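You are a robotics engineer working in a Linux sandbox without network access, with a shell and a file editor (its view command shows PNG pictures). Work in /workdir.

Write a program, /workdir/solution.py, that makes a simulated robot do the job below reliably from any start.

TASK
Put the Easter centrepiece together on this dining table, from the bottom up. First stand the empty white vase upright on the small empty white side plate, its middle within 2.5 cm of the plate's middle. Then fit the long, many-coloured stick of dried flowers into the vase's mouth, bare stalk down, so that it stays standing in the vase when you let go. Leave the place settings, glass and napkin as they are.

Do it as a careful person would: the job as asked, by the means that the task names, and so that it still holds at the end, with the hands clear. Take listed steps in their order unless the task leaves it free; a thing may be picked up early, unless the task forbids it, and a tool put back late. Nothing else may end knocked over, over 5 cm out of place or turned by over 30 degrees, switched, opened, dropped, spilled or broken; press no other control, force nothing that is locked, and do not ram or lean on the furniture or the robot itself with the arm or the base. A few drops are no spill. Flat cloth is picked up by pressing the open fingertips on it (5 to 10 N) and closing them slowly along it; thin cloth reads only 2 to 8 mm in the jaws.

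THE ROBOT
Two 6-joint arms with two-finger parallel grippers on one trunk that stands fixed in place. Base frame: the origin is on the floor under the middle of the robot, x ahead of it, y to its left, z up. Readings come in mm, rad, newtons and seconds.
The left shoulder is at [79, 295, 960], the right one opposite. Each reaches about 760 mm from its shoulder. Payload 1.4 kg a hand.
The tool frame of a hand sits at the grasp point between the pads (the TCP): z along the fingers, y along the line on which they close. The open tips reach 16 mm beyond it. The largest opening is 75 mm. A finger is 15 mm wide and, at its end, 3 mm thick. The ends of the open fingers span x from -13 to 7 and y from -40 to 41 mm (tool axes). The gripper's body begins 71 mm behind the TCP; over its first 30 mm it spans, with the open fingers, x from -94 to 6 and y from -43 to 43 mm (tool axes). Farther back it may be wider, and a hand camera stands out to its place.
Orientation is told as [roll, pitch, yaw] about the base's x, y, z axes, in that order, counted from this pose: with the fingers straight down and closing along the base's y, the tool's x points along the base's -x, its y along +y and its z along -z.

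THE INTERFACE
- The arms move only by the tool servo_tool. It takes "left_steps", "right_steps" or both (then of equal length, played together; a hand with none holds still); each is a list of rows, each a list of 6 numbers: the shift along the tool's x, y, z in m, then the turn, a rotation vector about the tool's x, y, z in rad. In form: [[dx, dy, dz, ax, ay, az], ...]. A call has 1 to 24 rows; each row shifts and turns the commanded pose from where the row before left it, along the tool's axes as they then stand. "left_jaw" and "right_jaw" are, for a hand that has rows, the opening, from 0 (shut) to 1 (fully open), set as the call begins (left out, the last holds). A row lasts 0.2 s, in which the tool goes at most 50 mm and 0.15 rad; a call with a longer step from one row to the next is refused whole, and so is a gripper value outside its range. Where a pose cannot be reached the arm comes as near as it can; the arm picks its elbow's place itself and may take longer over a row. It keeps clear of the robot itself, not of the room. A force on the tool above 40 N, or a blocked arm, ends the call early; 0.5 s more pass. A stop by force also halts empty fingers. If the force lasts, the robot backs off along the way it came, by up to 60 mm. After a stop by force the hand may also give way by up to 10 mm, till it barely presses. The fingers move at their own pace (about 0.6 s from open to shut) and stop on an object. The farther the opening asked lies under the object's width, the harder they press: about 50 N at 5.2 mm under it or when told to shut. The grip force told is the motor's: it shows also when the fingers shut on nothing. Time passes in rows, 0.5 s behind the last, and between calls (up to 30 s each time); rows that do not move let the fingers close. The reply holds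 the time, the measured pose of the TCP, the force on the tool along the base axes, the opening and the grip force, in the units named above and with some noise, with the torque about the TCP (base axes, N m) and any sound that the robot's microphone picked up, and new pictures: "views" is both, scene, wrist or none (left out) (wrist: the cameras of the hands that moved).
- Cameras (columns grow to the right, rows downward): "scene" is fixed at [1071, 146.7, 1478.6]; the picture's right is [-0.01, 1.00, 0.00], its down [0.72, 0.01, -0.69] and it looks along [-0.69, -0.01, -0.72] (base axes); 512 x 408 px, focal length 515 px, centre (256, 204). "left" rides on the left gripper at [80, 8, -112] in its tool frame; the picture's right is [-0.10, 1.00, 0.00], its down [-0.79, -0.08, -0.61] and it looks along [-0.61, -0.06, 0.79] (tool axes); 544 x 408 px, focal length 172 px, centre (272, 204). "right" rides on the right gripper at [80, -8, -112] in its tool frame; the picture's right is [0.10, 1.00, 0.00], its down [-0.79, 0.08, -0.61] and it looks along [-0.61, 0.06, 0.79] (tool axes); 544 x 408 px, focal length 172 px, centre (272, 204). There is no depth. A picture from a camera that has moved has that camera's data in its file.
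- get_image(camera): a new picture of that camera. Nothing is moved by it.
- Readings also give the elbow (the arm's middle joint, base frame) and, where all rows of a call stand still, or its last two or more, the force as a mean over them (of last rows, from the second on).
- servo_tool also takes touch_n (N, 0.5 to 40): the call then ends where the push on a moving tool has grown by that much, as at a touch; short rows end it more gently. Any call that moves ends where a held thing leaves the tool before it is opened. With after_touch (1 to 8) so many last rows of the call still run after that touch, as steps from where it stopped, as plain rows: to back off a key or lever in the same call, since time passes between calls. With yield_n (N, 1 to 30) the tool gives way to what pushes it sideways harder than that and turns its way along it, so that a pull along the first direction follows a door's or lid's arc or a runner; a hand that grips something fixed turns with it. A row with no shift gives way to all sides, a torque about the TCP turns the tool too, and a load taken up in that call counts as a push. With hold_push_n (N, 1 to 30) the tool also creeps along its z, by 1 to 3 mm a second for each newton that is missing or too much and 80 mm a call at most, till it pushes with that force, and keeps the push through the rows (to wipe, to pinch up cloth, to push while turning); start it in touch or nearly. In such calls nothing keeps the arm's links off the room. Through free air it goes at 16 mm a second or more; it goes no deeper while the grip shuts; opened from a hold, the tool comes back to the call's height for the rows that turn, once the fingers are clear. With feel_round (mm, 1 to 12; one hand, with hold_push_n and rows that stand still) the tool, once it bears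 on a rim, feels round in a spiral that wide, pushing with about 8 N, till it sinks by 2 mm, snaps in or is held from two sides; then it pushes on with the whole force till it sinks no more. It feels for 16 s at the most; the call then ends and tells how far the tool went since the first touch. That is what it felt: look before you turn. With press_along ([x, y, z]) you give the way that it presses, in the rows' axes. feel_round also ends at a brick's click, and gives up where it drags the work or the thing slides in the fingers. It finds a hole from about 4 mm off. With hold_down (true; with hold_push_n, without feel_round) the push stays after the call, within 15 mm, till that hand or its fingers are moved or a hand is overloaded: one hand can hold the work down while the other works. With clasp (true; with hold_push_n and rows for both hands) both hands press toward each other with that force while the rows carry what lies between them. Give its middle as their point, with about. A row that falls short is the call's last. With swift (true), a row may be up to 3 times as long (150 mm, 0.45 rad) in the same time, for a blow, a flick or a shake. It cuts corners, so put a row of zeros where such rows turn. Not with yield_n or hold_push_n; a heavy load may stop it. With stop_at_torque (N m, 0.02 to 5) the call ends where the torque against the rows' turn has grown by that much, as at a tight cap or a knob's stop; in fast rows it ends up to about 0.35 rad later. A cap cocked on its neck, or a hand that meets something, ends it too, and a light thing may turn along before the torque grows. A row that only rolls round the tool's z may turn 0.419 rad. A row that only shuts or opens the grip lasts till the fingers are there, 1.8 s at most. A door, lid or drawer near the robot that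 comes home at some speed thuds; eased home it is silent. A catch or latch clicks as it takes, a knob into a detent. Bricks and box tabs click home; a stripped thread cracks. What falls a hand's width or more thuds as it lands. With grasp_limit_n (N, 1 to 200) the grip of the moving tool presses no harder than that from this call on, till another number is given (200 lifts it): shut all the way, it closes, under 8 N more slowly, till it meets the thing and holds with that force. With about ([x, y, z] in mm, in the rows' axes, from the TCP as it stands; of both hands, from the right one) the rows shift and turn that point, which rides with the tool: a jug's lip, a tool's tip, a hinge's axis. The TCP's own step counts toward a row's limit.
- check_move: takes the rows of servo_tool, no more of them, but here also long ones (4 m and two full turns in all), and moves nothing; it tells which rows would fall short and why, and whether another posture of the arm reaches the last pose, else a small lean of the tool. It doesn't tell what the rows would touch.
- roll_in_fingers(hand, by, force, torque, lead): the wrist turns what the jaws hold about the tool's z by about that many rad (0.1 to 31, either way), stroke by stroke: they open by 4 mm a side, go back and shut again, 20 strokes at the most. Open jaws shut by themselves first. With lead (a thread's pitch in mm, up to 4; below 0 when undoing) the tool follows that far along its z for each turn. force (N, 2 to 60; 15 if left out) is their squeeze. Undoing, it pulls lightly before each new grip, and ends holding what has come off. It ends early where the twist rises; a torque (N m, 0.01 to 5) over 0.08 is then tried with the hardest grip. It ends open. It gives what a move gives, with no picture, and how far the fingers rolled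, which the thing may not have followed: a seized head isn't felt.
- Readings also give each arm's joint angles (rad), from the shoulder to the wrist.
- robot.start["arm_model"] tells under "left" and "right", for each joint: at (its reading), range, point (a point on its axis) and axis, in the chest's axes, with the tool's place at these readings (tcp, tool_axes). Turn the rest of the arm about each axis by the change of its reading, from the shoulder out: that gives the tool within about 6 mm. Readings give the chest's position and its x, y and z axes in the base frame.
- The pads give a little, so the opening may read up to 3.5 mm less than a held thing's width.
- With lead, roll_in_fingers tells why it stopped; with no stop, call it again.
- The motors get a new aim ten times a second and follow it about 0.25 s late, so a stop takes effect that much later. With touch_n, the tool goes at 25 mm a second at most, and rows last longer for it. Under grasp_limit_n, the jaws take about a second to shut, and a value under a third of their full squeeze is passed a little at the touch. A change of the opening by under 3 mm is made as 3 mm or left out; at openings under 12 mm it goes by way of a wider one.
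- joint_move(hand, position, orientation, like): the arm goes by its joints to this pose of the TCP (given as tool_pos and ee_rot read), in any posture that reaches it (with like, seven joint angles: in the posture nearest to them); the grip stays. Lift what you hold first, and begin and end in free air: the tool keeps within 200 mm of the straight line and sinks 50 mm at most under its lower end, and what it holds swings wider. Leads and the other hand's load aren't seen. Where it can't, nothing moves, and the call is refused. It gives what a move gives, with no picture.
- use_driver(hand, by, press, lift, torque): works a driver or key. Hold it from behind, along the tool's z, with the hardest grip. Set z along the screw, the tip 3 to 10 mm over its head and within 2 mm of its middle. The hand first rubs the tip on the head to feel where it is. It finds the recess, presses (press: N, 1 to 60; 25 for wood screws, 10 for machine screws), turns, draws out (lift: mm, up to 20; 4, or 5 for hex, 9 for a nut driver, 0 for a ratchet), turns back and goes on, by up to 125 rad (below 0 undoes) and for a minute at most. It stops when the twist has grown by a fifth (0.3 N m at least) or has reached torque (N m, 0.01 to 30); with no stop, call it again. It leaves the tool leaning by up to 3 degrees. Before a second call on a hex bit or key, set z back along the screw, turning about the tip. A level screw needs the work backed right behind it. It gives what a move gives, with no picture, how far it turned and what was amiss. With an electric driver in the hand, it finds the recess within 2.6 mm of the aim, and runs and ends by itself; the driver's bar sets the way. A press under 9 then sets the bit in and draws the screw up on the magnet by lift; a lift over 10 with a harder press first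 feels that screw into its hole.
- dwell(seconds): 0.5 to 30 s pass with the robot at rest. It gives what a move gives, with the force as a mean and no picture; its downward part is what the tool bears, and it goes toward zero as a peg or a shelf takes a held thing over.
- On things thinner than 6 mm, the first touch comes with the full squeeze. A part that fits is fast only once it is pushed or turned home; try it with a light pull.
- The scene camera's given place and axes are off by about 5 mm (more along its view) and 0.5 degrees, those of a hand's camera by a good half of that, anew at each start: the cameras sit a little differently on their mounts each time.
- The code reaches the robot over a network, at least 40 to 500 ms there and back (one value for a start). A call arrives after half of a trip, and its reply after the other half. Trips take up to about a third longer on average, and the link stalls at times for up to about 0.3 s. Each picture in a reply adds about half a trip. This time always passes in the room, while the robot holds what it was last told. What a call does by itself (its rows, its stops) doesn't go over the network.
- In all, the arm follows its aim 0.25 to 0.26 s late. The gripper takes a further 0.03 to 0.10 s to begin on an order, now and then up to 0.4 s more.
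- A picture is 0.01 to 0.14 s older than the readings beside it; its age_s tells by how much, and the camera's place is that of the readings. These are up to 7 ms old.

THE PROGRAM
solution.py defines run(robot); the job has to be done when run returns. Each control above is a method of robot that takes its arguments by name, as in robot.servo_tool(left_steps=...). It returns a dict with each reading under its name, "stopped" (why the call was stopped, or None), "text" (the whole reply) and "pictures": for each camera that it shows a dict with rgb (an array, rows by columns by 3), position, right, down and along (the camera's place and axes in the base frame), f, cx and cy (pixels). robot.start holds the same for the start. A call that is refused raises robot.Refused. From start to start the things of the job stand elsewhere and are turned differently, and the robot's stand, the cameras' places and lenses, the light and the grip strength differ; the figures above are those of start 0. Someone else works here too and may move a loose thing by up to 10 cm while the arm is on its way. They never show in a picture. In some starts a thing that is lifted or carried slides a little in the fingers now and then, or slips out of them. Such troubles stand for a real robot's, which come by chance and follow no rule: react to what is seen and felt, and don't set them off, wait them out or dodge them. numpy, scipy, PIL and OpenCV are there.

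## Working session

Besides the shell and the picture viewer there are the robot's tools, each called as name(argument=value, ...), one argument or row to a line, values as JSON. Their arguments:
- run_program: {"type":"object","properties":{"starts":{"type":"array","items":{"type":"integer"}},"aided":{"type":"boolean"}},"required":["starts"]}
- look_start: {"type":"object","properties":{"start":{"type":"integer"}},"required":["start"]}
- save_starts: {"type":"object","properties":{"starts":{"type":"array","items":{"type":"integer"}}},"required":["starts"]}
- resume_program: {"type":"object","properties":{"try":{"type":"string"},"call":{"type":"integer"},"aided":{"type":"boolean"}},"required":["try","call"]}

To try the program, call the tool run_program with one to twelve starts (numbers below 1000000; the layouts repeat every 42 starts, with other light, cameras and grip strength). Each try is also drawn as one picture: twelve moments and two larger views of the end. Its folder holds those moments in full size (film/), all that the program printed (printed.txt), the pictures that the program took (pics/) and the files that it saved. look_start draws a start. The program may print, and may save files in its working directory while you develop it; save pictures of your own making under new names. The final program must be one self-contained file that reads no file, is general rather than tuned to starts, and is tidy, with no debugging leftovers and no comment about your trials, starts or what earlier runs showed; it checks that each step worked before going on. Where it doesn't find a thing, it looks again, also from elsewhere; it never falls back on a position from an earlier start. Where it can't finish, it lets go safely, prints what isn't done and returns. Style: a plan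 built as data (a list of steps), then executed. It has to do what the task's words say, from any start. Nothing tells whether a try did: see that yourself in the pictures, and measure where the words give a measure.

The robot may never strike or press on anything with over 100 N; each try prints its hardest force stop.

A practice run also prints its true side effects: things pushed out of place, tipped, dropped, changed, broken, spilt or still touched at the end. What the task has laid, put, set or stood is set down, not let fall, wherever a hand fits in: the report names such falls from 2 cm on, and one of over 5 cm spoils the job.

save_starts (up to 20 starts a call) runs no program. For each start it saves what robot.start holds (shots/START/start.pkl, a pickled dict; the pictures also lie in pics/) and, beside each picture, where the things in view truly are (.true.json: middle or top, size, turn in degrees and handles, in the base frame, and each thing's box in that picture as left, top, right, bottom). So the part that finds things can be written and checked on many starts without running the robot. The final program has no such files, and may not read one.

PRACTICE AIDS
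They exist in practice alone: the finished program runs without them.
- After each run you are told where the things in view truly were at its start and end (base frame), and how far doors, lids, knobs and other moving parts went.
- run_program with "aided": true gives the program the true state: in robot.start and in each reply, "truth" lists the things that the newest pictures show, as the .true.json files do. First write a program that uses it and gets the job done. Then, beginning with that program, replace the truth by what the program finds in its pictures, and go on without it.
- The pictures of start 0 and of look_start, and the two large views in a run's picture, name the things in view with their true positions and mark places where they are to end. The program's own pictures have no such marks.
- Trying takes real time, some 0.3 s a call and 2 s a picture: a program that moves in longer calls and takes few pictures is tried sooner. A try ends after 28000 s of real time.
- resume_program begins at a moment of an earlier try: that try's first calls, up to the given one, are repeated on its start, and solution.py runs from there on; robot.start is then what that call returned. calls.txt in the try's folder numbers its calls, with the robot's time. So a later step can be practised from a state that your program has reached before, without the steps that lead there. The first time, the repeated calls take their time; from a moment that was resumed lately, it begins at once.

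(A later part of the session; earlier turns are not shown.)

```bash
cd /workdir && cat src/g_job.py
```

```text
# ------------------------------------------------------------------- the job

WORK_CENTRE, WORK_REACH, MOVED_REACH = np.array([550.0, 80.0]), 420, 130
# How far the vase may be off the plate's middle and lean: what is aimed at, and what will do at a pinch.
WELL_PLACED, PLACED = (12.0, np.radians(4.5)), (19.0, np.radians(9))
ATTEMPTS, SEARCHES, PLACINGS, DRAGS = 16, 5, 3, 4
LEEWAYS = (0, 6, 12, 20)
DRAG_PUSH, DRAG_SINK = 2.5, 3.0  # N and mm by which the fingertips bear on the stick that they draw
DRAG_COST = 12  # what a pull has to gain in merit

# How a thing is held: the widths that the jaws can read, and how far it can swivel and slide in them.
Hold = namedtuple("Hold", "widths swivel slide")
HOLDS = {"vase": Hold((2.5, 26), 0.4, 16), "stick": Hold((15, 37), 1.2, 32)}
EMPTY_GRIP, LOOSE_GRIP = 0.35, 0.6  # N that fingers read at most when they touch nothing, and when they barely hold
DEEP_PINCH = 7.5  # a pinch that spans the wall's curve reads at least this width
GENTLE_GRIPS, FIRM_GRIP, LEAST_LIMIT = (1.3, 1.5, 1.7), 2.1, 1  # N on the stick


class Job:
    """What is known of the table, and the steps that work on it."""

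    def __init__(self, robot):
        self.robot, self.rig = robot, Rig()
        self.arms = {side: Arm(robot, side, self.rig) for side in BASES}
        self.things, self.seen, self.views, self.overviews = {}, set(), [], []
        self.calibrated, self.placings, self.stick_holds = {"scene"}, 0, 0
        self.arm = self.holding = self.held = self.grip = self.pose_for = self.middle = None
        self.yaw = self.azimuth = self.twist = self.leeway = 0.0

    # Looking

    def take_pictures(self):
        reply = self.robot.servo_tool(left_steps=[STILL], right_steps=[STILL], views="both")
        for arm in self.arms.values():
            arm.reply = reply
            self.rig.doubt(arm.side, arm.read_joints())
        self.views = [View(camera, shot, self.arms[camera].read_joints() if camera in self.arms else None)
                      for camera, shot in reply["pictures"].items()]
        self.rig.place(self.views)

    def search_area(self, name):
        if name not in self.seen:
            return WORK_CENTRE, WORK_REACH
        return KINDS[name].numbers(self.things[name])[:2], MOVED_REACH

    def locate(self, views):
        """The things that are not in a hand and that one picture at least shows well."""
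        found = {"plate": locate_plate(views, *self.search_area("plate"))[0]}
        if self.holding != "vase":
            found["vase"] = locate_vase(views, *self.search_area("vase"), found["plate"])[0]
        if self.holding != "stick":
            found["stick"] = locate_stick(views, found.get("vase"), self.stick_holds > 0)[0]
        self.ratings = {name: np.round([KINDS[name].fit(view, view.eye, thing, 1)[0] for view in views], 2).tolist() for name, thing in found.items()}
        return {name: thing for name, thing in found.items()
                if any(KINDS[name].fit(view, view.eye, thing, 1)[0] > KINDS[name].least for view in views)}

    def look(self):
        """Updates the things and the calibration from new pictures."""
        self.take_pictures()
        seen = self.locate([view for view in self.views if view.camera in self.calibrated])
        marks = {name: thing for name, thing in seen.items() if name != "stick" or lies_flat(thing)}
        for view in self.views:
            if marks and view.camera in self.arms:
                self.rig.align(view, marks)
        sightings = [sight(view, name, thing) for view in self.views for name, thing in marks.items()]
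        sightings = [s for s in sightings if s.rating > KINDS[s.name].least]
        if sightings:
            seen.update(self.rig.learn(sightings, marks))
            self.calibrated.update(s.view.camera for s in sightings)
        self.rig.place(self.views)
        self.things.update(seen)
        self.seen = set(seen)

    def room(self, arm, **changes):
        """The room around an arm, without what is held and with some things put elsewhere or left out."""
        other = next(other for other in self.arms.values() if other is not arm)
        things = {**self.things, **changes, self.holding: None}
        return Room(arm, other, [thing for thing in things.values() if thing is not None], self.leeway)

    def with_least_leeway(self, planner, name):
        """A plan that keeps the usual gaps or, where there is none, one that comes closer to the things."""
        for self.leeway in LEEWAYS:
            merit, *plan = planner()
            if np.isfinite(merit):
                return plan
        raise Setback(f"the {name} is where no hand can take it")

    def find_napkin(self):
        """The napkin stands in the hands' way; it is looked for until two looks together leave no doubt."""
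        if "plate" in self.things and (len(self.overviews) < 6 or "napkin" not in self.things):
            self.overviews = self.overviews[-6:] + self.views
            self.rig.place(self.overviews)
            napkin = locate_napkin(self.overviews, self.things["plate"], 300)
            if napkin:
                self.things["napkin"] = napkin

    def take_posts(self, shunned):
        """Takes both hands clear of the work, to where their cameras see it; tells whether one moved."""
        targets = np.vstack([np.atleast_2d(KINDS[name].marks(thing) if name in KINDS else thing.fold + 80 * UP)
                             for name, thing in self.things.items()] or [vector(*WORK_CENTRE, TABLE)])
        scene, moved = np.array(self.robot.start["pictures"]["scene"]["position"], float), False
        for arm in sorted(self.arms.values(), key=lambda arm: arm is not self.arm):
            room = self.room(arm)
            post = plan_post(room, targets, scene, shunned)
            if post is not None:
                arm.opening, moved = FULL_OPENING, True
                arm.follow(plan_route(room, post, FULL_OPENING))
        self.arm = None
        return moved

    def survey(self):
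        """Finds all things with the hands clear of them, from other places if need be."""
        shunned, self.leeway = [], 0
        self.look()
        self.find_napkin()
        for _ in range(SEARCHES):
            if self.take_posts(shunned) or shunned:
                self.look()
                self.find_napkin()
            missing = sorted(set(KINDS) - self.seen | {"napkin"} - set(self.things))
            if not missing:
                self.middle = runner_middle(next(view for view in self.views if view.camera == "scene"), self.things["plate"])
                return
            shunned = shunned[-4:] + [view.eye.position[0] for view in self.views if view.camera in self.arms]
        raise DeadEnd("not in sight: " + ", ".join(missing))

    def spot(self):
        return Vase(self.things["plate"] + PLATE_WELL * UP, UP)

    def vase_is_on_plate(self):
        vase, fussy = self.things["vase"], self.placings < PLACINGS and not self.stick_is_in_vase()
        offset, lean = WELL_PLACED if fussy else PLACED
        middle = vase.foot + VASE_HEIGHT / 2 * vase.axis
        return length((middle - self.things["plate"])[:2]) < offset and vase.axis[2] > np.cos(lean)

    def stick_is_in_vase(self):
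        return self.things["stick"].along[2] > 0.7

    # Moves that both things need

    def approach(self, name, opening):
        """Brings the open fingers close over a thing, looking twice on the way down; gives the pose for taking it."""
        arm, planned = self.arm, self.pose_for(self.things[name])
        arm.opening = opening
        arm.follow(plan_route(self.room(arm), arm.solve(hovering(planned, HOVER)), opening))
        for height, pace in ((NEAR, STEADY), (0.8 * NEAR, SLOW)):
            self.look()
            pose = self.pose_for(self.things[name])
            if name not in self.seen or length(pose.position - planned.position) > 25:
                raise Setback(f"the {name} is no longer where it was")
            arm.move(hovering(pose, height), pace)
        return pose

    def straddle(self, name, pose):
        self.arm.move(pose, SLOW)
        self.arm.settle()
        if length(self.arm.miss()) > 9:
            raise Setback(f"the fingers did not get around the {name}")

    def take_hold(self, name):
        if not HOLDS[name].widths[0] < self.arm.read("width") < HOLDS[name].widths[1]:
            raise Setback(f"the fingers missed the {name}")
        self.holding, self.arm.trail = name, [self.arm.aim]

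    def locate_held(self, name):
        return locate_held(self.views, self.arm.side, KINDS[name].fit, self.arm.pose, self.held, HOLDS[name])

    def has(self, name):
        """Whether a thing is still in the fingers. Where they do not feel the stick, new pictures decide."""
        if self.arm.read("width") < HOLDS[name].widths[0]:
            return False
        if name == "vase" or self.arm.squeeze() > EMPTY_GRIP:
            return True
        self.take_pictures()
        return self.locate_held(name)[2].mean() > locate_stick(self.views, self.things["vase"], True)[1]

    def check_hold(self):
        """Looks at the room and at how the thing sits in the fingers; gives where it is."""
        arm, name = self.arm, self.holding
        self.look()
        if not self.has(name):
            raise Setback(f"the {name} has slipped out of the fingers")
        held, offset, ratings = self.locate_held(name)
        if ratings.max() < 0.6 * KINDS[name].least:
            raise Setback(f"it cannot be seen how the {name} sits in the fingers")
        self.held = held
        self.rig.shift(arm.side, offset)
        return carried(arm.pose, held)

    def release(self, opening):
        arm = self.arm
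        self.things[self.holding], self.holding = carried(arm.pose, self.held), None
        if arm.weight:
            arm.bear(0, arm.load_point)
        arm.open_jaws(opening)

    def rise(self):
        """Lifts the open hand off what it has let go."""
        arm = self.arm
        for goal in approach_poses(arm.goal)[1::-1]:
            arm.move_towards(goal)

    def put_back(self, name):
        """Takes a thing back to where it was picked up, for as long as the fingers have it."""
        for _ in range(4):
            with suppress(Slip):
                self.arm.await_jaws()
                if self.has(name):
                    self.arm.retrace()
                return

    def back_out(self):
        """After a setback: puts back what is held and lifts the hand clear."""
        arm, name = self.arm, self.holding
        self.seen, self.holding = set(), None
        if arm is None:
            return
        if name:
            self.put_back(name)
        arm.bear(0, arm.load_point)
        if arm.opening < STICK_OPENING and arm.opening != DRAG_OPENING:
            arm.open_jaws(PINCH_OPENING)
        if arm.pose.position[2] < TABLE + NAPKIN_HEIGHT + NEAR:
            self.rise()

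    # The vase

    def best_pinch(self):
        """Merit, hold, heading and hand for taking the vase to the plate."""
        return max(((*plan_pinch(self.room(arm, vase=None), self.things["vase"], self.spot()), arm)
                    for arm in self.arms.values()), key=lambda plan: plan[0])

    def reach_for_vase(self):
        self.held, self.yaw, self.arm = self.with_least_leeway(self.best_pinch, "vase")
        self.pose_for = lambda vase: pinch_pose(self.arm, self.held, vase, self.yaw)
        self.straddle("vase", self.approach("vase", PINCH_OPENING))

    def pinch_vase(self):
        arm = self.arm
        arm.shut_jaws(FULL_GRIP)
        self.take_hold("vase")
        for _ in range(2):
            if arm.read("width") < DEEP_PINCH:
                arm.open_jaws(PINCH_OPENING)
                self.rig.shift(arm.side, 5 * UP)
                arm.move(self.pose_for(self.things["vase"]), SLOW)
                arm.shut_jaws(FULL_GRIP)
                self.take_hold("vase")

    def lift_vase(self):
        arm = self.arm
        arm.bear(VASE_WEIGHT, self.held.foot + 0.45 * VASE_HEIGHT * self.held.axis)
        arm.move(hovering(arm.goal, TABLE + VASE_CARRY - self.things["vase"].foot[2]), SLOW)
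        self.check_hold()

    def carry_vase(self):
        arm = self.arm
        for _ in range(4):
            room, spot = self.room(arm), self.spot()
            (self.yaw,), (merit,) = best_yaws(room, Vase(self.held.foot[None], self.held.axis[None]), spot)
            if not np.isfinite(merit):
                raise Setback("the vase cannot be stood on the plate in this hold")
            foot = spot.foot + (VASE_CARRY - PLATE_WELL) * UP
            arm.follow(plan_carry(room, self.held, foot, self.yaw, self.things["stick"]), STEADY)
            arm.settle()
            vase = self.check_hold()
            if "plate" in self.seen and length((vase.foot - self.spot().foot)[:2]) < 15 and vase.axis[2] > np.cos(0.1):
                return
        raise Setback("the vase did not get over the plate")

    def set_vase_down(self):
        arm, pose = self.arm, self.pose_for(self.spot())
        arm.move(raised(pose, 20), SLOW)
        arm.settle()
        arm.move(raised(pose, -3), SLOW)
        self.release(PINCH_OPENING)
        self.placings += 1
        self.rise()

    # The stick

    def best_pick(self, stick):
        """Merit, grip and hand for taking the stick to the vase."""
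        return max(((*plan_stick_pick(self.room(arm, stick=None), stick, self.things["vase"], self.middle), arm)
                    for arm in self.arms.values()), key=lambda plan: plan[0])

    def way_inward(self):
        """How far the stick would have to slide towards its tip to lie over the middle of the runner."""
        stick = self.things["stick"]
        return (stick.tip + STICK_BALANCE * stick.along - self.middle) @ stick.along

    def best_drags(self):
        """Merit, and plan and hand for each pull that draws the stick along itself to a better place for lifting it."""
        stick, rooms = self.things["stick"], [self.room(arm, stick=None) for arm in self.arms.values()]

        def worth(slide):
            return self.best_pick(slid(stick, slide))[0] - 0.15 * abs(slide - self.way_inward())

        slides = [way * far for way in (1, -1) for far in np.arange(30, free_run(rooms[0], self.views, stick, way), 30)]
        goal, done, drags = max([0, *slides], key=worth), [0], []
        while len(drags) < DRAGS:
            merit, drag, arm = max(((*plan_stick_drag(room, slid(stick, done[-1]), goal - done[-1]), room.arm)
                                    for room in rooms), key=lambda plan: plan[0])
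            if not np.isfinite(merit):
                break
            drags.append((drag, arm))
            done.append(done[-1] + drag.stroke)
        merits = [worth(slide) - DRAG_COST * count for count, slide in enumerate(done)]
        return max(merits), drags[:np.argmax(merits)]

    def drag_stick(self, drag, arm):
        self.arm, self.pose_for = arm, lambda stick: grip_pose(drag.first, stick)
        arm.move(raised(self.approach("stick", DRAG_OPENING), -DRAG_SINK), SLOW)
        arm.bear(-DRAG_PUSH, vector(0, 0, FINGERTIP))
        self.things["stick"] = slid(self.things["stick"], drag.stroke)
        arm.move_towards(raised(grip_pose(drag.last, self.things["stick"]), -DRAG_SINK), SLOW)
        arm.bear(0, arm.load_point)
        self.rise()

    def draw_stick_inward(self):
        """Draws the stick away from the table's edge and from its neighbours, so that it can be taken in the middle."""
        for _ in range(DRAGS):
            if not lies_flat(self.things["stick"]):
                return
            drags, = self.with_least_leeway(self.best_drags, "stick")
            if not drags:
                return
            self.drag_stick(*drags[0])
            self.survey()

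    def feel_for_table(self, pose):
        """The fingertips touch the table beside the stick, so that they can then close just clear of it."""
        arm = self.arm
        touch = raised(pose, (STICK_OPENING / 2 - STICK_RADIUS) * abs(np.sin(self.grip.roll)) - TIP_CLEARANCE)
        arm.move(raised(touch, -6), SLOW)
        early = arm.pose.position[2] - touch.position[2]
        if early > 11:
            raise Setback("the fingers did not get down to the table")
        self.rig.shift(arm.side, -early * UP)
        arm.move(raised(pose, 12), SLOW)

    def reach_for_stick(self):
        """The fingers come to their height from above; the joints' friction then keeps the stick from pushing them up."""
        self.grip, self.arm = self.with_least_leeway(lambda: self.best_pick(self.things["stick"]), "stick")
        arm, self.held = self.arm, stick_in_hand(self.grip)
        self.pose_for = lambda stick: grip_pose(self.grip, stick)
        pose = self.approach("stick", STICK_OPENING)
        if lies_flat(self.things["stick"]):
            self.feel_for_table(pose)
        self.straddle("stick", pose)
        if arm.miss()[2] > 1:
            arm.move(raised(pose, -arm.miss()[2]), SLOW)

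    def grip_firmly(self):
        """The jaws shut anew until they overshoot to a firm grip. A higher force limit would crush the flowers."""
        for _ in range(8):
            if self.arm.squeeze() > FIRM_GRIP:
                return
            self.arm.step_jaws(2 * JAW_STEP - 1)
            self.arm.shut_jaws(LEAST_LIMIT)
            self.take_hold("stick")

    def grip_stick(self):
        """Each hold is a little tighter than the one before."""
        untried = GENTLE_GRIPS[self.stick_holds:]
        self.arm.ease_jaws_shut((untried or GENTLE_GRIPS)[0], *HOLDS["stick"].widths)
        self.take_hold("stick")
        self.stick_holds += 1
        if not untried or abs(self.grip.place - STICK_BALANCE) > GENTLE_LEVER:
            self.grip_firmly()

    def lift_stick(self):
        for pose in plan_stick_lift(self.room(self.arm), self.held, self.way_inward()):
            self.arm.move_towards(pose)
            if self.arm.squeeze() < LOOSE_GRIP:
                raise Setback("the fingers have too little hold on the stick")
        self.check_hold()

    def raise_stick_over_vase(self):
        arm = self.arm
        for _ in range(5):
            room, vase = self.room(arm), self.things["vase"]
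            merit, self.azimuth, self.twist = plan_insertion(room, self.held, vase, arm.joints, self.middle)
            if not np.isfinite(merit) or not self.vase_is_on_plate():
                raise Setback("the stick cannot be stood in the vase")
            arm.follow(plan_route(room, arm.solve(self.insertion()[0]), 0, self.held), STEADY)
            self.check_hold()
            poses = self.insertion()
            if ("vase" in self.seen and length(poses[0].position - arm.pose.position) < 25
                    and insertion_gap(self.room(arm), poses) > TIGHT / 2):
                return
        raise Setback("the stick did not get over the vase")

    def insertion(self):
        return insertion_poses(self.held, self.things["vase"], self.azimuth, self.twist)

    def stand_stick_in_vase(self):
        arm, (over, inside, leaning) = self.arm, self.insertion()
        arm.move(over, SLOW)
        arm.move(inside, SLOW)
        tip = self.check_hold().tip - self.things["vase"].foot
        if length(tip[:2]) > VASE_BORE or tip[2] > VASE_HEIGHT:
            raise Setback("the stalk did not go into the vase")
        arm.move(self.insertion()[-1], SLOW)
        self.release(FULL_OPENING)
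        arm.move_towards(withdrawn(arm.goal))


Goal = namedtuple("Goal", "wording reached steps")
PLAN = [
    Goal("stand the vase on the side plate", Job.vase_is_on_plate,
         [Job.reach_for_vase, Job.pinch_vase, Job.lift_vase, Job.carry_vase, Job.set_vase_down]),
    Goal("stand the flower stick in the vase", Job.stick_is_in_vase,
         [Job.draw_stick_inward, Job.reach_for_stick, Job.grip_stick, Job.lift_stick, Job.raise_stick_over_vase,
          Job.stand_stick_in_vase]),
]


def run(robot):
    job, pending, upset = Job(robot), PLAN, False
    for attempt in range(ATTEMPTS + 1):
        try:
            if upset:
                job.back_out()
            upset = False
            job.survey()
            pending = [goal for goal in PLAN if not goal.reached(job)]
            if not pending or attempt == ATTEMPTS:
                break
            for step in pending[0].steps:
                step(job)
        except (Setback, robot.Refused) as setback:
            print("Setback:", setback)
            upset = True
        except DeadEnd as dead_end:
            print("Giving up:", dead_end)
            break
    for goal in pending:
        print("Not done:", goal.wording)
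```

```bash
cd /workdir && cat src/e_motion.py && grep -n "def locate_held" -A48 src/c_vision.py
```

```text
# -------------------------------------------------------------------- motion

FULL_OPENING, FULL_GRIP = 75.0, 200
JAW_STEP, STEP_ORDERS = 3, (1.95, 2.1, 2.3, 2.6)  # the jaws' least step, and the smallest orders that may bring it about
LIGHT_TOUCH, FULL_TOUCH = 0.25, 0.65  # N on the fingers
JOINT_FRICTION = np.radians([0.18, 0.7, 0.42, 0.55, 0.3, 0.3])
JOINT_STIFFNESS = np.array([80.0, 80.0, 40.0, 10.0, 10.0, 10.0])
FAST, STEADY, SLOW = 35, 18, 8  # mm a row
STILL = [0.0] * 6


class Arm:
    """One arm, moved by its true joint angles.

    The commands lead these by the joints' friction, by the sag under a load
    and by a trim that the readings give.
    """

    def __init__(self, robot, side, rig):
        self.robot, self.side, self.rig = robot, side, rig
        self.reply, self.opening, self.ordered = robot.start, FULL_OPENING, None
        self.weight, self.load_point, self.lead = 0.0, np.zeros(3), np.zeros(6)
        self.command, self.aim, self.trim = self.read_pose(), self.read_joints(), np.zeros(6)
        self.trail = []
        self.lens = View(side, robot.start["pictures"][side], self.aim)
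        rig.find_mount(self.lens, self.read("width"))
        self.mount = Eye((self.lens.eye.position[0] - self.command.position) @ self.command.rotation,
                         self.lens.eye.axes[0] @ self.command.rotation)

    def read(self, name):
        return self.reply[f"{self.side}_{name}"]

    def read_pose(self):
        return Pose(np.array(self.read("tool_pos"), float),
                    Rotation.from_euler("xyz", self.read("ee_rot")).as_matrix() @ FINGERS_DOWN)

    def read_joints(self):
        return inverse(BASES[self.side], self.read_pose())

    @property
    def base(self):
        return BASES[self.side] + self.rig.errors_of(self.side)[ARM_SHIFT]

    @property
    def misreading(self):
        return self.rig.errors_of(self.side)[JOINTS]

    @property
    def joints(self):
        return self.read_joints() + self.misreading

    @property
    def pose(self):
        return forward(self.base, self.joints)

    @property
    def goal(self):
        """The pose that the tool was last sent to."""
        return forward(self.base, self.aim + self.misreading)

    def margin(self, joints):
        """How far these angles are from the limits, both as they truly are and as they would be read."""
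        return np.minimum(joint_margin(joints), joint_margin(joints - self.misreading))

    def solve(self, pose):
        return inverse(self.base, pose)

    def sag(self, joints):
        pose = forward(self.base, joints + np.vstack([np.zeros(6), 1e-3 * np.eye(6)]))
        heights = (pose.position + pose.rotation @ self.load_point)[:, 2]
        return self.weight * (heights[1:] - heights[0]) / JOINT_STIFFNESS

    def rows_to(self, aim, pace):
        self.lead = np.clip(self.lead + 2 * (aim - self.aim), -JOINT_FRICTION, JOINT_FRICTION)
        self.trim, self.aim = np.where(self.trim * (aim - self.aim) < 0, 0, self.trim), aim
        goal = forward(BASES[self.side], within_limits(aim + self.lead + self.trim + self.sag(aim)))
        shift, twist = goal.position - self.command.position, rotvec_of(self.command.rotation.T @ goal.rotation)
        count = int(np.ceil(max(length(shift) / pace, 250 * length(twist) / pace, 1e-6)))
        rows = [[*map(float, (self.command.rotation @ spin(twist * k / count)).T @ shift / count / 1000),
                 *map(float, twist / count)] for k in range(count)]
        self.command = goal
        return rows

    def send(self, rows, **options):
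        for k in range(0, len(rows), 24):
            jaw = {f"{self.side}_jaw": self.opening / FULL_OPENING} if self.opening != self.ordered else {}
            self.reply = self.robot.servo_tool(**{f"{self.side}_steps": rows[k:k + 24]}, **jaw, **options)
            self.ordered = self.opening
            if self.reply["stopped"] or "out of reach" in self.reply["text"]:
                self.command, self.aim, self.trim = self.read_pose(), self.read_joints(), np.zeros(6)
                reason = self.reply["stopped"] or "the arm fell short"
                raise (Slip if "left the tool" in reason else Setback)(reason)

    def follow(self, path, pace=FAST):
        aims = [joints - self.misreading for joints in path]
        self.trail += aims
        self.send([row for aim in aims for row in self.rows_to(aim, pace)])

    def retrace(self):
        """Goes back to where the trail began, from as far along it as the hand has come."""
        come = np.argmin(length(np.array(self.trail) - self.aim))
        self.follow([aim + self.misreading for aim in self.trail[come::-1]], STEADY)

    def line(self, goal):
        """Joint angles along the straight way from the present aim to a pose."""
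        start = self.goal
        shift, twist = goal.position - start.position, rotvec_of(goal.rotation @ start.rotation.T)
        t = np.linspace(0, 1, 2 + int(max(length(shift), 250 * length(twist)) / 7.5))[1:, None]
        return self.solve(Pose(start.position + t * shift, spin(t * twist) @ start.rotation))

    def move(self, goal, pace=STEADY):
        path = self.line(goal)
        if length(forward(self.base, within_limits(path[-1])).position - goal.position) > 8:
            raise Setback("the pose is out of reach")
        self.follow(path[::-1][::pace // SLOW][::-1], pace)

    def move_towards(self, goal, pace=STEADY):
        """Goes as far along the straight way as the joints allow."""
        path = self.line(goal)
        path = path[np.minimum.accumulate(self.margin(path)) >= min(0, self.margin(self.joints))]
        self.follow(path[::-1][::pace // SLOW][::-1], pace)

    def miss(self):
        """From where the tool should be to where it is."""
        return self.read_pose().position - forward(BASES[self.side], self.aim).position

    def settle(self):
        """Trims the commands until the tool is where it should be."""
        for _ in range(2):
            if length(self.miss()) < 3:
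                break
            self.trim = np.clip(self.trim + self.aim - self.read_joints(), -0.05, 0.05)
            self.send(self.rows_to(self.aim, SLOW))

    def bear(self, weight, point):
        """Takes up or gives off a load without moving the aim."""
        self.weight, self.load_point, self.trim = weight, point, np.zeros(6)
        self.send(self.rows_to(self.aim, SLOW))

    def await_jaws(self):
        for _ in range(6):
            width = self.read("width")
            self.send([STILL])
            if abs(self.read("width") - width) < 0.35:
                break

    def open_jaws(self, opening):
        self.opening = opening
        self.send([STILL] * 4)
        self.await_jaws()
        self.send([STILL], grasp_limit_n=FULL_GRIP)

    def shut_jaws(self, force):
        self.opening = 0.0
        self.send([STILL] * 6, grasp_limit_n=force)
        self.await_jaws()

    def squeeze(self):
        """The mean force on the fingers."""
        forces = [self.read("finger_force")]
        while len(forces) < (4 if max(forces) > LIGHT_TOUCH else 2):
            with suppress(Slip):
                self.send([STILL])
            forces.append(self.read("finger_force"))
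        return np.mean(forces)

    def step_jaws(self, *changes):
        for change in changes:
            self.opening = self.read("width") + change
            with suppress(Slip):
                self.send([STILL])

    def ease_jaws_shut(self, force, narrowest, widest):
        """Closes on a brittle thing, which a step that begins in touch with it may crush.

        So the jaws make their least step from free air, each time from a little nearer, until they press enough.
        """
        self.step_jaws(widest - self.read("width"))
        for _ in range(widest - narrowest):
            start = self.read("width")
            for order in STEP_ORDERS:
                if self.read("width") > start - 1:
                    self.step_jaws(-order)
            squeeze = self.squeeze()
            if squeeze > force or self.read("width") <= narrowest:
                return
            self.step_jaws(2 * JAW_STEP - (1 if squeeze > LIGHT_TOUCH else 2), -JAW_STEP)
            if self.read("finger_force") > FULL_TOUCH:
                self.step_jaws(JAW_STEP + 1, -JAW_STEP)
                force *= 0.85
328:def locate_held(views, side, fit, pose, held, play):
329-    """Where a thing lies in the tool's frame after it may have swivelled and slid, and how far off the hand is.
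330-
331-    The hand's own camera shows the first; the other two show both together.
332-    """
333-    spread = np.r_[0.025, play.swivel / 8, 0.025, play.slide / 5, 1.5, play.slide / 5, 5, 5, 5]
334-
335-    def moved(x):
336-        turned = spin(x[..., :3])
337-        return type(held)(apply(turned, held[0] + x[..., 3:6]), turned @ held[1])
338-
339-    def ratings(x, blur):
340-        origin, axis = carried(pose, moved(x))
341-        return np.array([fit(view, view.eye, type(held)(origin + x[:, 6:] * (view.camera != side), axis), blur)
342-                         for view in views])
343-
344-    swivel, slide = grid(np.arange(-play.swivel, play.swivel, 0.03), np.linspace(-play.slide, play.slide, 9))
345-    seeds = np.c_[np.outer(swivel, [0, 1, 0]), np.outer(slide, held[1]), np.zeros((len(slide), 3))]
346-    x, _ = best_of(lambda x, blur: ratings(x, blur).mean(0) - 0.006 * np.log1p((x / spread) ** 2).sum(1),
347-                   seeds, spread * [1, 0.5, 1, 1, 1, 1, 1, 1, 1], coarse=5, keep=2, apart=0.1)[0]
348-    locate_held.last = np.round(ratings(x[None], 1)[:, 0], 2), np.round(x[:3], 2), np.round(x[3:])
349-    return moved(x), x[6:], ratings(x[None], 1)
350-
351-
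352-def locate_napkin(views, centre, reach):
353-    """The standing napkin near a place, or None where the pictures leave it in doubt."""
354-    def napkin(x):
355-        return Napkin(vector(x[..., 0], x[..., 1], TABLE), x[..., 2])
356-    places = np.concatenate([view.on_level(tinted_pixels(view, "daffodil", 100), TABLE + 50) for view in views])
357-    places = places[length(places[:, :2] - centre[:2]) < reach]
358-    if not len(places):
359-        return None
360-    index, angle, sign = grid(np.arange(0, len(places), 1 + len(places) // 200), degrees(0, 345, 15), [-1, 1])
361-    wing = NAPKIN_WING[0] * heading(angle) + (sign * NAPKIN_WING[1])[:, None] * heading(angle + np.pi / 2)
362-    seeds = np.c_[(places[index] - 0.35 * wing)[:, :2], angle]
363-    (best, rating), *others = best_of(lambda x, blur: jointly(napkin_fit, views, napkin(x), blur + 0.5), seeds,
364-                                      [10, 10, 0.15], keep=8, apart=30)
365-    rivals = [value for x, value in others if length(x[:2] - best[:2]) > 30 or np.cos(x[2] - best[2]) < 0.9]
366-    locate_napkin.last = best, rating, rivals[:1]
367-    return napkin(best) if rating > 1.12 * max(rivals + [0.12]) else None
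368-
369-
370-def bare_runner(views, points):
371-    """Whether some picture shows nothing but the runner under each point."""
372-    points = (points * [1, 1, 0] + TABLE * UP)[None]
373-    return np.max([view.colour("runner", view.project(view.eye, points), 1)[0] for view in views], axis=0) > 0.5
374-
375-
376-def runner_middle(view, plate):
```

```bash
cd /workdir && cat dev.py dev_res2.py rp2.py t62.py t66.py probe.py final.py build.sh; ls
```

```text
"""dev wrapper: logs against truth when aided"""
import sys,pickle,time;sys.path.insert(0,'/workdir')
import lib
from lib import *
from devvis import things_of
LOG=[];f0=lambda v:np.round(np.asarray(v,float)).astype(int).tolist()
out=open('dev.txt','w')
def say(*a):
    print(*a,file=out);out.flush()
class Spy:
    def __init__(s,r): s.r=r;s.start=r.start;s.Refused=r.Refused;s.n=0;s.last=r.start
    def servo_tool(s,**k):
        rep=s.r.servo_tool(**k);s.n+=1;s.last=rep
        LOG.append((s.n,{a:b for a,b in k.items()},{a:b for a,b in rep.items() if a not in('pictures',)}))
        return rep
def hook(name,after):
    f=getattr(Job,name)
    def g(job,*a,**k):
        t0=time.process_time();r=f(job,*a,**k);after(job,name,time.process_time()-t0);return r
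    g.__name__=name;setattr(Job,name,g)
    for goal in PLAN:
        goal.steps[:]=[g if s is f else s for s in goal.steps]
def tr(job): return job.robot.last.get('truth') or []
def one(job,n):
    l=[t for t in tr(job) if t['name']==n and 'centre' in t];return l[0] if l else None
def centre(n,t): return t.foot+60*t.axis if n=='vase' else t.tip+179*t.along if n=='stick' else t+8*UP
NAMES={'vase':'vase','plate':'side plate','stick':'dried flower palm'}
def head(job): return f"#{job.robot.n} t={job.robot.last['clock']:.0f}"
def looked(job,name,dt):
    o=[]
    for n in sorted(job.seen):
        t=one(job,NAMES[n]);c=centre(n,job.things[n]);o.append(f"{n} {max(job.ratings[n]):.2f} {f0(c)}"+(f" err {f0(c-t['centre'])}" if t else '')+(f" tilt {np.degrees(np.arccos(job.things[n].axis[2])):.0f}/{t and t['tilt']}" if n=='vase' and c[2]>821 else ''))
    say(head(job),f'look {dt:.1f}s',' | '.join(o),'MISSING '+str({k:[round(x,2) for x in v] for k,v in job.ratings.items() if k not in job.seen}) if set(job.ratings)-job.seen else '')
    say('      ',[(a,b,round(float(np.linalg.norm(c)),1)) for a,b,c in getattr(job.rig,'last',[])],'L',np.round(np.degrees(job.rig.errors_of('left')[:6]),1).tolist(),f0(job.rig.errors_of('left')[6:9]))
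def heldf(job,name,dt):
    n=job.holding;th=carried(job.arm.pose,job.held);t=one(job,NAMES[n]);c=centre(n,th)
    say('       HELD',*locate_held.last,('depth %.0f'%(120+job.held[0]@job.held[1]) if n=='vase' else 's %.0f'%-(job.held[0]@job.held[1])),'w',job.arm.read('width'),'tilt %.0f'%np.degrees(np.arccos(th[1][2])),f0(c),(f"err {f0(c-t['centre'])} {t.get('tilt')} {t.get('foot_top_z')}" if t else ''))
def stepped(job,name,dt):
    a=job.arm
    say(head(job),name,f'{dt:.1f}s',*((a.side,'tcp',f0(a.pose.position),'miss',f0(a.miss()),'q',np.round(a.joints,2).tolist(),'w',a.read('width'),'g',a.read('finger_force'),'F',a.read('contact_force')) if a else ()))
    if name=='straddle': say('       hold',f0(job.held[0]),np.round(job.held[1],2).tolist(),'tilt %.0f'%np.degrees(np.arccos(-a.pose.rotation[2,2])))
def surveyed(job,name,dt):
    t=one(job,'folded daffodil napkin');b,r,o=getattr(locate_napkin,'last',(np.zeros(3),0,[]));say(head(job),'survey',f0(b[:2]),f0(np.degrees(b[2])),round(r,2),np.round(o,2),t and t['centre'],[f0(a.pose.position) for a in job.arms.values()])
import copy
LOOKS=[]
_look=Job.look
def look(job):
    before=dict(n=job.robot.n+1,errors=job.rig.errors.copy(),cov=job.rig.covariance.copy(),things=dict(job.things),seen=set(job.seen),holding=job.holding,held=job.held,side=job.arm and job.arm.side,calibrated=set(job.calibrated))
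    _look(job)
    rep=job.robot.last
    before.update(reply={k:v for k,v in rep.items() if k!='pictures'},shots={c:{k:(cv2.imencode('.png',np.asarray(v))[1] if k=='rgb' else v) for k,v in sh.items()} for c,sh in rep['pictures'].items()},errors2=job.rig.errors.copy(),things2=dict(job.things))
    LOOKS.append(before)
Job.look=look
hook('look',looked);hook('check_hold',heldf);hook('survey',surveyed)
for n in ('straddle','take_hold','grip_stick','release','back_out','lift_vase','carry_vase','lift_stick','raise_stick_over_vase','drag_stick'): hook(n,stepped)
_init=Setback.__init__
def init(s,*a): _init(s,*a);say('   SETBACK',*a)
Setback.__init__=init
def run(robot):
    try: lib.run(Spy(robot))
    finally: pickle.dump(LOG,open('log.pkl','wb'));pickle.dump(LOOKS,open('looks.pkl','wb'))
import sys;sys.path.insert(0,'/workdir')
exec(open('/workdir/dev.py').read())
RUN,PIC,TRIES=open('/workdir/res2.txt').read().split()
_i=Job.__init__
def i2(s,r):
    _i(s,r);L=[l for l in pickle.load(open(f'/workdir/runs/{RUN}/looks.pkl','rb')) if l['reply']['clock']==int(PIC)][0]
    s.rig.errors,s.rig.covariance=L['errors2'].copy(),L['cov'].copy();s.things=dict(L['things2']);s.calibrated=set(L['calibrated']);s.overviews=[None]*6
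    s.rig.postures={k:a.read_joints() for k,a in s.arms.items()}
Job.__init__=i2
lib.ATTEMPTS=int(TRIES)
_run=run
def run(robot):
    robot.start=robot.servo_tool(left_steps=[STILL],right_steps=[STILL],views='both');_run(robot)
"""replay an unaided run's pictures with ideal tracking: rp2.py RUN LASTPIC [lost:PIC] [fail:PIC]"""
import sys,glob,os,pickle,json,cv2,re
sys.path.insert(0,'/workdir')
RUN=os.path.abspath('runs/'+sys.argv[1]);n=int(re.search(r'start(\d+)',RUN)[1]);last=int(sys.argv[2]);ev=sys.argv[3:]
start=pickle.load(open(f'shots/{n}/start.pkl','rb'))
ids=sorted(f[-13:-10] for f in glob.glob(RUN+'/pics/*_scene.png'))
os.makedirs('/tmp/rp',exist_ok=True);os.chdir('/tmp/rp')
import dev,lib
from lib import *
class End(BaseException): pass
def pics(i):
    o={}
    for c in start['pictures']:
        j=json.load(open(f'{RUN}/pics/{i}_{c}.json'));j['rgb']=cv2.imread(f'{RUN}/pics/{i}_{c}.png')[...,::-1].copy();o[c]=j
    return o
def rp(r,s): return Pose(np.array(r[s+'_tool_pos'],float),Rotation.from_euler('xyz',r[s+'_ee_rot']).as_matrix()@FINGERS_DOWN)
def ax(p): return np.array([p['right'],p['down'],p['along']],float)
M={s:((np.array(start['pictures'][s]['position'])-rp(start,s).position)@rp(start,s).rotation,ax(start['pictures'][s])@rp(start,s).rotation) for s in BASES}
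def setp(r,s,P): r[s+'_tool_pos']=P.position;r[s+'_ee_rot']=Rotation.from_matrix(P.rotation@FINGERS_DOWN).as_euler('xyz')
class R:
    Refused=KeyError
    def __init__(s): s.state=dict(start);s.start=s.servo_tool(views='both')
    def servo_tool(s,**k):
        r=s.state=dict(s.state)
        if k.get('views'):
            i=ids.pop(0);s.i=r['clock']=int(i)
            if s.i>last: raise End
            r['pictures']=pics(i)
            for a in BASES:
                p=r['pictures'][a];Rm=Rotation.from_matrix(ax(p).T@M[a][1]).as_matrix();setp(r,a,Pose(np.array(p['position'])-Rm@M[a][0],Rm))
        return r
rob=R()
def send(a,rows,**o):
    r=rob.state=dict(rob.state);setp(r,a.side,forward(BASES[a.side],a.aim));r[a.side+'_width']=a.opening or 12.5;a.reply=r
Arm.send=send
def ease(a,*x): a.opening=29.3;a.send([])
Arm.ease_jaws_shut=ease;Arm.squeeze=lambda a:2.5
Job.has=lambda j,name:f'lost:{rob.i}' not in ev
_st=Job.straddle
def st(j,name,pose):
    _st(j,name,pose);q=j.arm.solve(pose);dev.say('      margin',j.arm.margin(q).round(3),'read',(q-j.arm.misreading).round(2),'err',np.degrees(j.arm.misreading).round(1),(j.arm.base-BASES[j.arm.side]).round(),'aimpos',forward(BASES[j.arm.side],j.arm.aim).position.round(),j.grip)
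    if f'fail:{rob.i}' in ev: raise Setback('straddle')
Job.straddle=st
try: dev.run(rob)
except End: pass
os.system(f'cp looks.pkl dev.txt {RUN}/')
"""rebuild a Job at a logged look"""
from t60 import *
import lib
def job_at(run,n,after=True):
    looks=pickle.load(open(f'runs/{run}/looks.pkl','rb'));L=[l for l in looks if l['n']<=n][-1];L0=looks[0]
    class R: start=dict(L0['reply'],pictures={c:dict(sh,rgb=cv2.imdecode(sh['rgb'],-1)) for c,sh in L0['shots'].items()})
    job=Job(R);job.rig.errors=L['errors2' if after else 'errors'];job.rig.covariance=L['cov'];job.views=views_of(L,job.rig.errors)[1]
    job.things=dict(L['things2' if after else 'things']);job.holding,job.held,job.seen=L['holding'],L['held'],L['seen']
    for a in job.arms.values(): a.reply=L['reply'];a.aim=a.read_joints()
    job.arm=job.arms.get(L['side']);job.middle=runner_middle([v for v in job.views if v.camera=='scene'][0],job.things['plate']);job.L=L
    return job
from t62 import *
job=job_at('118_start170',17);arm=job.arm
print([v.camera for v in job.views],np.degrees(arm.misreading).round(1),arm.base)
ims=[]
for n in (16,17):
    job=job_at('118_start170',n);arm=job.arm;st=carried(arm.pose,job.held);row=[]
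    for v in job.views[:2]:
        im=cv2.imdecode(job.L['shots'][v.camera]['rgb'],-1)[...,::-1].copy();px=v.project(v.eye,(st.tip+np.array([0,113,179,212,242,274,306,358])[:,None]*st.along)[None])[0]
        im=cv2.resize(im,None,fx=3,fy=3,interpolation=cv2.INTER_CUBIC)
        for p in px: cv2.circle(im,tuple(np.round(3*p+1).astype(int)),3,(0,255,255),-1)
        x0=3*140 if v.camera=='scene' else 3*344
        row.append(im[:540,x0:x0+600])
    ims.append(np.hstack(row))
cv2.imwrite('/tmp/a.png',np.vstack(ims))
import numpy as np
def run(robot):
    s=robot.start
    side='left' if s['left_width']<s['right_width'] else 'right'
    print(side,s[side+'_width'],s[side+'_finger_force'],s[side+'_tool_pos'],s[side+'_ee_rot'],s['stopped'])
    f=[]
    for k in range(10):
        r=robot.servo_tool(**{side+'_steps':[[0]*6]});f.append(r[side+'_finger_force'])
    print(r[side+'_width'],f,np.mean(f))
    r=robot.servo_tool(left_steps=[[0]*6],right_steps=[[0]*6],views='both')
    print([t for t in r['truth'] if 'palm' in t['name']])
import re,glob
parts=[open(f).read().strip('\n') for f in sorted(glob.glob('/workdir/src/[a-z]_*.py'))]
s='\n\n\n'.join(parts)+'\n'
s=''.join(l for l in s.splitlines(True) if not re.match(r'\s*(self\.ratings|self\.last|locate_napkin\.last|locate_held\.last) = ',l))
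open('/workdir/solution.py','w').write(s)
print(len(s.splitlines()),'lines; longest',max(map(len,s.splitlines())))
#!/bin/sh
cd /workdir; cat src/[a-z]_*.py > lib.py
__pycache__
band.py
band2.py
band3.py
band4.py
build.sh
collect.py
core.py
cyc.py
dent.py
dent2.py
dent3.py
dev.py
dev_drop.py
dev_ease.py
dev_inj.py
dev_res.py
dev_res2.py
devlib.py
devvis.py
dg.sh
dl.py
final.py
gl.py
good_v1.py
good_v6.py
good_v7.py
good_v8.py
good_v9.py
kin.py
lib.py
lk.py
m.png
mock.py
mont.py
mp.py
o3.txt
o4.txt
ph.png
ph.py
pics
probe.py
pv.py
replay.py
rp2.py
runs
saw.py
ser.py
ser2.py
ser3.py
ser4.py
shots
show.py
sm.sh
sm2.sh
solution.py
src
src_v3
src_v5
src_v6
src_v7
src_v8
src_v9
ss.sh
start0
sw.py
t1.py
t10.py
t11.py
t12.py
t13.py
t14.py
t15.py
t16.py
t17.py
t18.py
t19.py
t2.py
t20.py
t21.py
t22.py
t23.py
t24.py
t25.py
t26.py
t27.py
t28.py
t29.py
t3.py
t30.py
t31.py
t32.py
t33.py
t34.py
t35.py
t36.py
t37.py
t38.py
t39.py
t4.py
t40.py
t41.py
t42.py
t43.py
t44.py
t45.py
t46.py
t47.py
t48.py
t49.py
t5.py
t50.py
t51.py
t52.py
t53.py
t54.py
t55.py
t56.py
t57.py
t58.py
t59.py
t6.py
t60.py
t61.py
t62.py
t63.py
t64.py
t65.py
t66.py
t7.py
t8.py
t9.py
tc.py
track.py
v
v2.py
v3.py
v4.py
wedge.py
zl.py
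```

```bash
cd /workdir && echo "118_start168 124 2" > res2.txt; sh build.sh; cp dev_res2.py solution.py; sed -n 70,106p runs/118_start168/calls.txt | cut -c1-260
```

```text
70 188.0 s servo_tool
71 189.5 s servo_tool
72 190.4 s servo_tool
73 199.1 s servo_tool
74 200.3 s servo_tool
75 210.2 s servo_tool
76 211.1 s servo_tool
77 216.2 s servo_tool
78 217.1 s servo_tool
79 221.2 s servo_tool
80 223.2 s servo_tool
81 225.2 s servo_tool
82 226.9 s servo_tool
83 228.0 s servo_tool
84 229.1 s servo_tool
85 230.6 s servo_tool
86 232.1 s servo_tool
87 233.6 s servo_tool
88 234.5 s servo_tool
89 244.1 s servo_tool
90 245.3 s servo_tool
91 255.0 s servo_tool
92 255.9 s servo_tool
93 260.7 s servo_tool
94 261.6 s servo_tool
95 265.5 s servo_tool
96 267.4 s servo_tool
97 269.3 s servo_tool
98 270.8 s servo_tool
99 271.9 s servo_tool
100 273.0 s servo_tool
101 274.6 s servo_tool
102 276.0 s servo_tool
103 277.6 s servo_tool
104 278.5 s servo_tool
105 288.0 s servo_tool
106 289.1 s servo_tool
```

resume_program(
  try="118_start168",
  call=104,
  aided=true,
)

```text
start 168: the program ran to its end; ended at 426 s after 83 calls; force stops 0; side effects: none; picture: runs/121_start168/film.png
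truly, at the start (base frame, mm): vase middle [671.0, 272.0, 820.0], turned 140.0 degrees; side plate middle [453.0, -28.0, 768.0], turned 135.0 degrees; dried flower palm middle [394.0, 47.0, 775.0], turned -135.0 degrees; folded daffodil napkin middle [338.0, 80.0, 837.0], turned -133.0 degrees; tall glass middle [317.0, 111.0, 828.0], turned 135.0 degrees; boiled egg half middle [360.0, 344.0, 777.0], turned 39.0 degrees; soup plate middle [346.0, 357.0, 784.0], turned 126.0 degrees; glass charger plate middle [346.0, 361.0, 770.0], turned -154.0 degrees; sausage slice middle [351.0, 388.0, 773.0], turned 135.0 degrees; soup spoon middle [171.0, 258.0, 766.0], turned -42.0 degrees; fork middle [455.0, 534.0, 766.0], turned -48.0 degrees
truly, at the end (base frame, mm): vase middle [453.0, -30.0, 824.0], turned 104.0 degrees; side plate middle [452.0, -28.0, 768.0], turned 135.0 degrees; dried flower palm middle [478.0, 18.0, 926.0], turned 62.0 degrees; vase top [453.0, -30.0, 770.0], turned 104.0 degrees; boiled egg half middle [360.0, 344.0, 777.0], turned 39.0 degrees; soup plate middle [346.0, 357.0, 784.0], turned 126.0 degrees; glass charger plate middle [346.0, 361.0, 770.0], turned -154.0 degrees; sausage slice middle [351.0, 388.0, 773.0], turned 135.0 degrees; tall glass middle [317.0, 111.0, 828.0], turned 135.0 degrees; folded daffodil napkin middle [338.0, 80.0, 837.0], turned -133.0 degrees; fork middle [455.0, 534.0, 766.0], turned -48.0 degrees; soup spoon middle [171.0, 258.0, 766.0], turned -42.0 degrees; fork middle [647.0, -226.0, 766.0], turned 137.0 degrees; tall glass middle [753.0, 540.0, 828.0], turned 135.0 degrees; folded daffodil napkin middle [782.0, 520.0, 837.0], turned -140.0 degrees
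```

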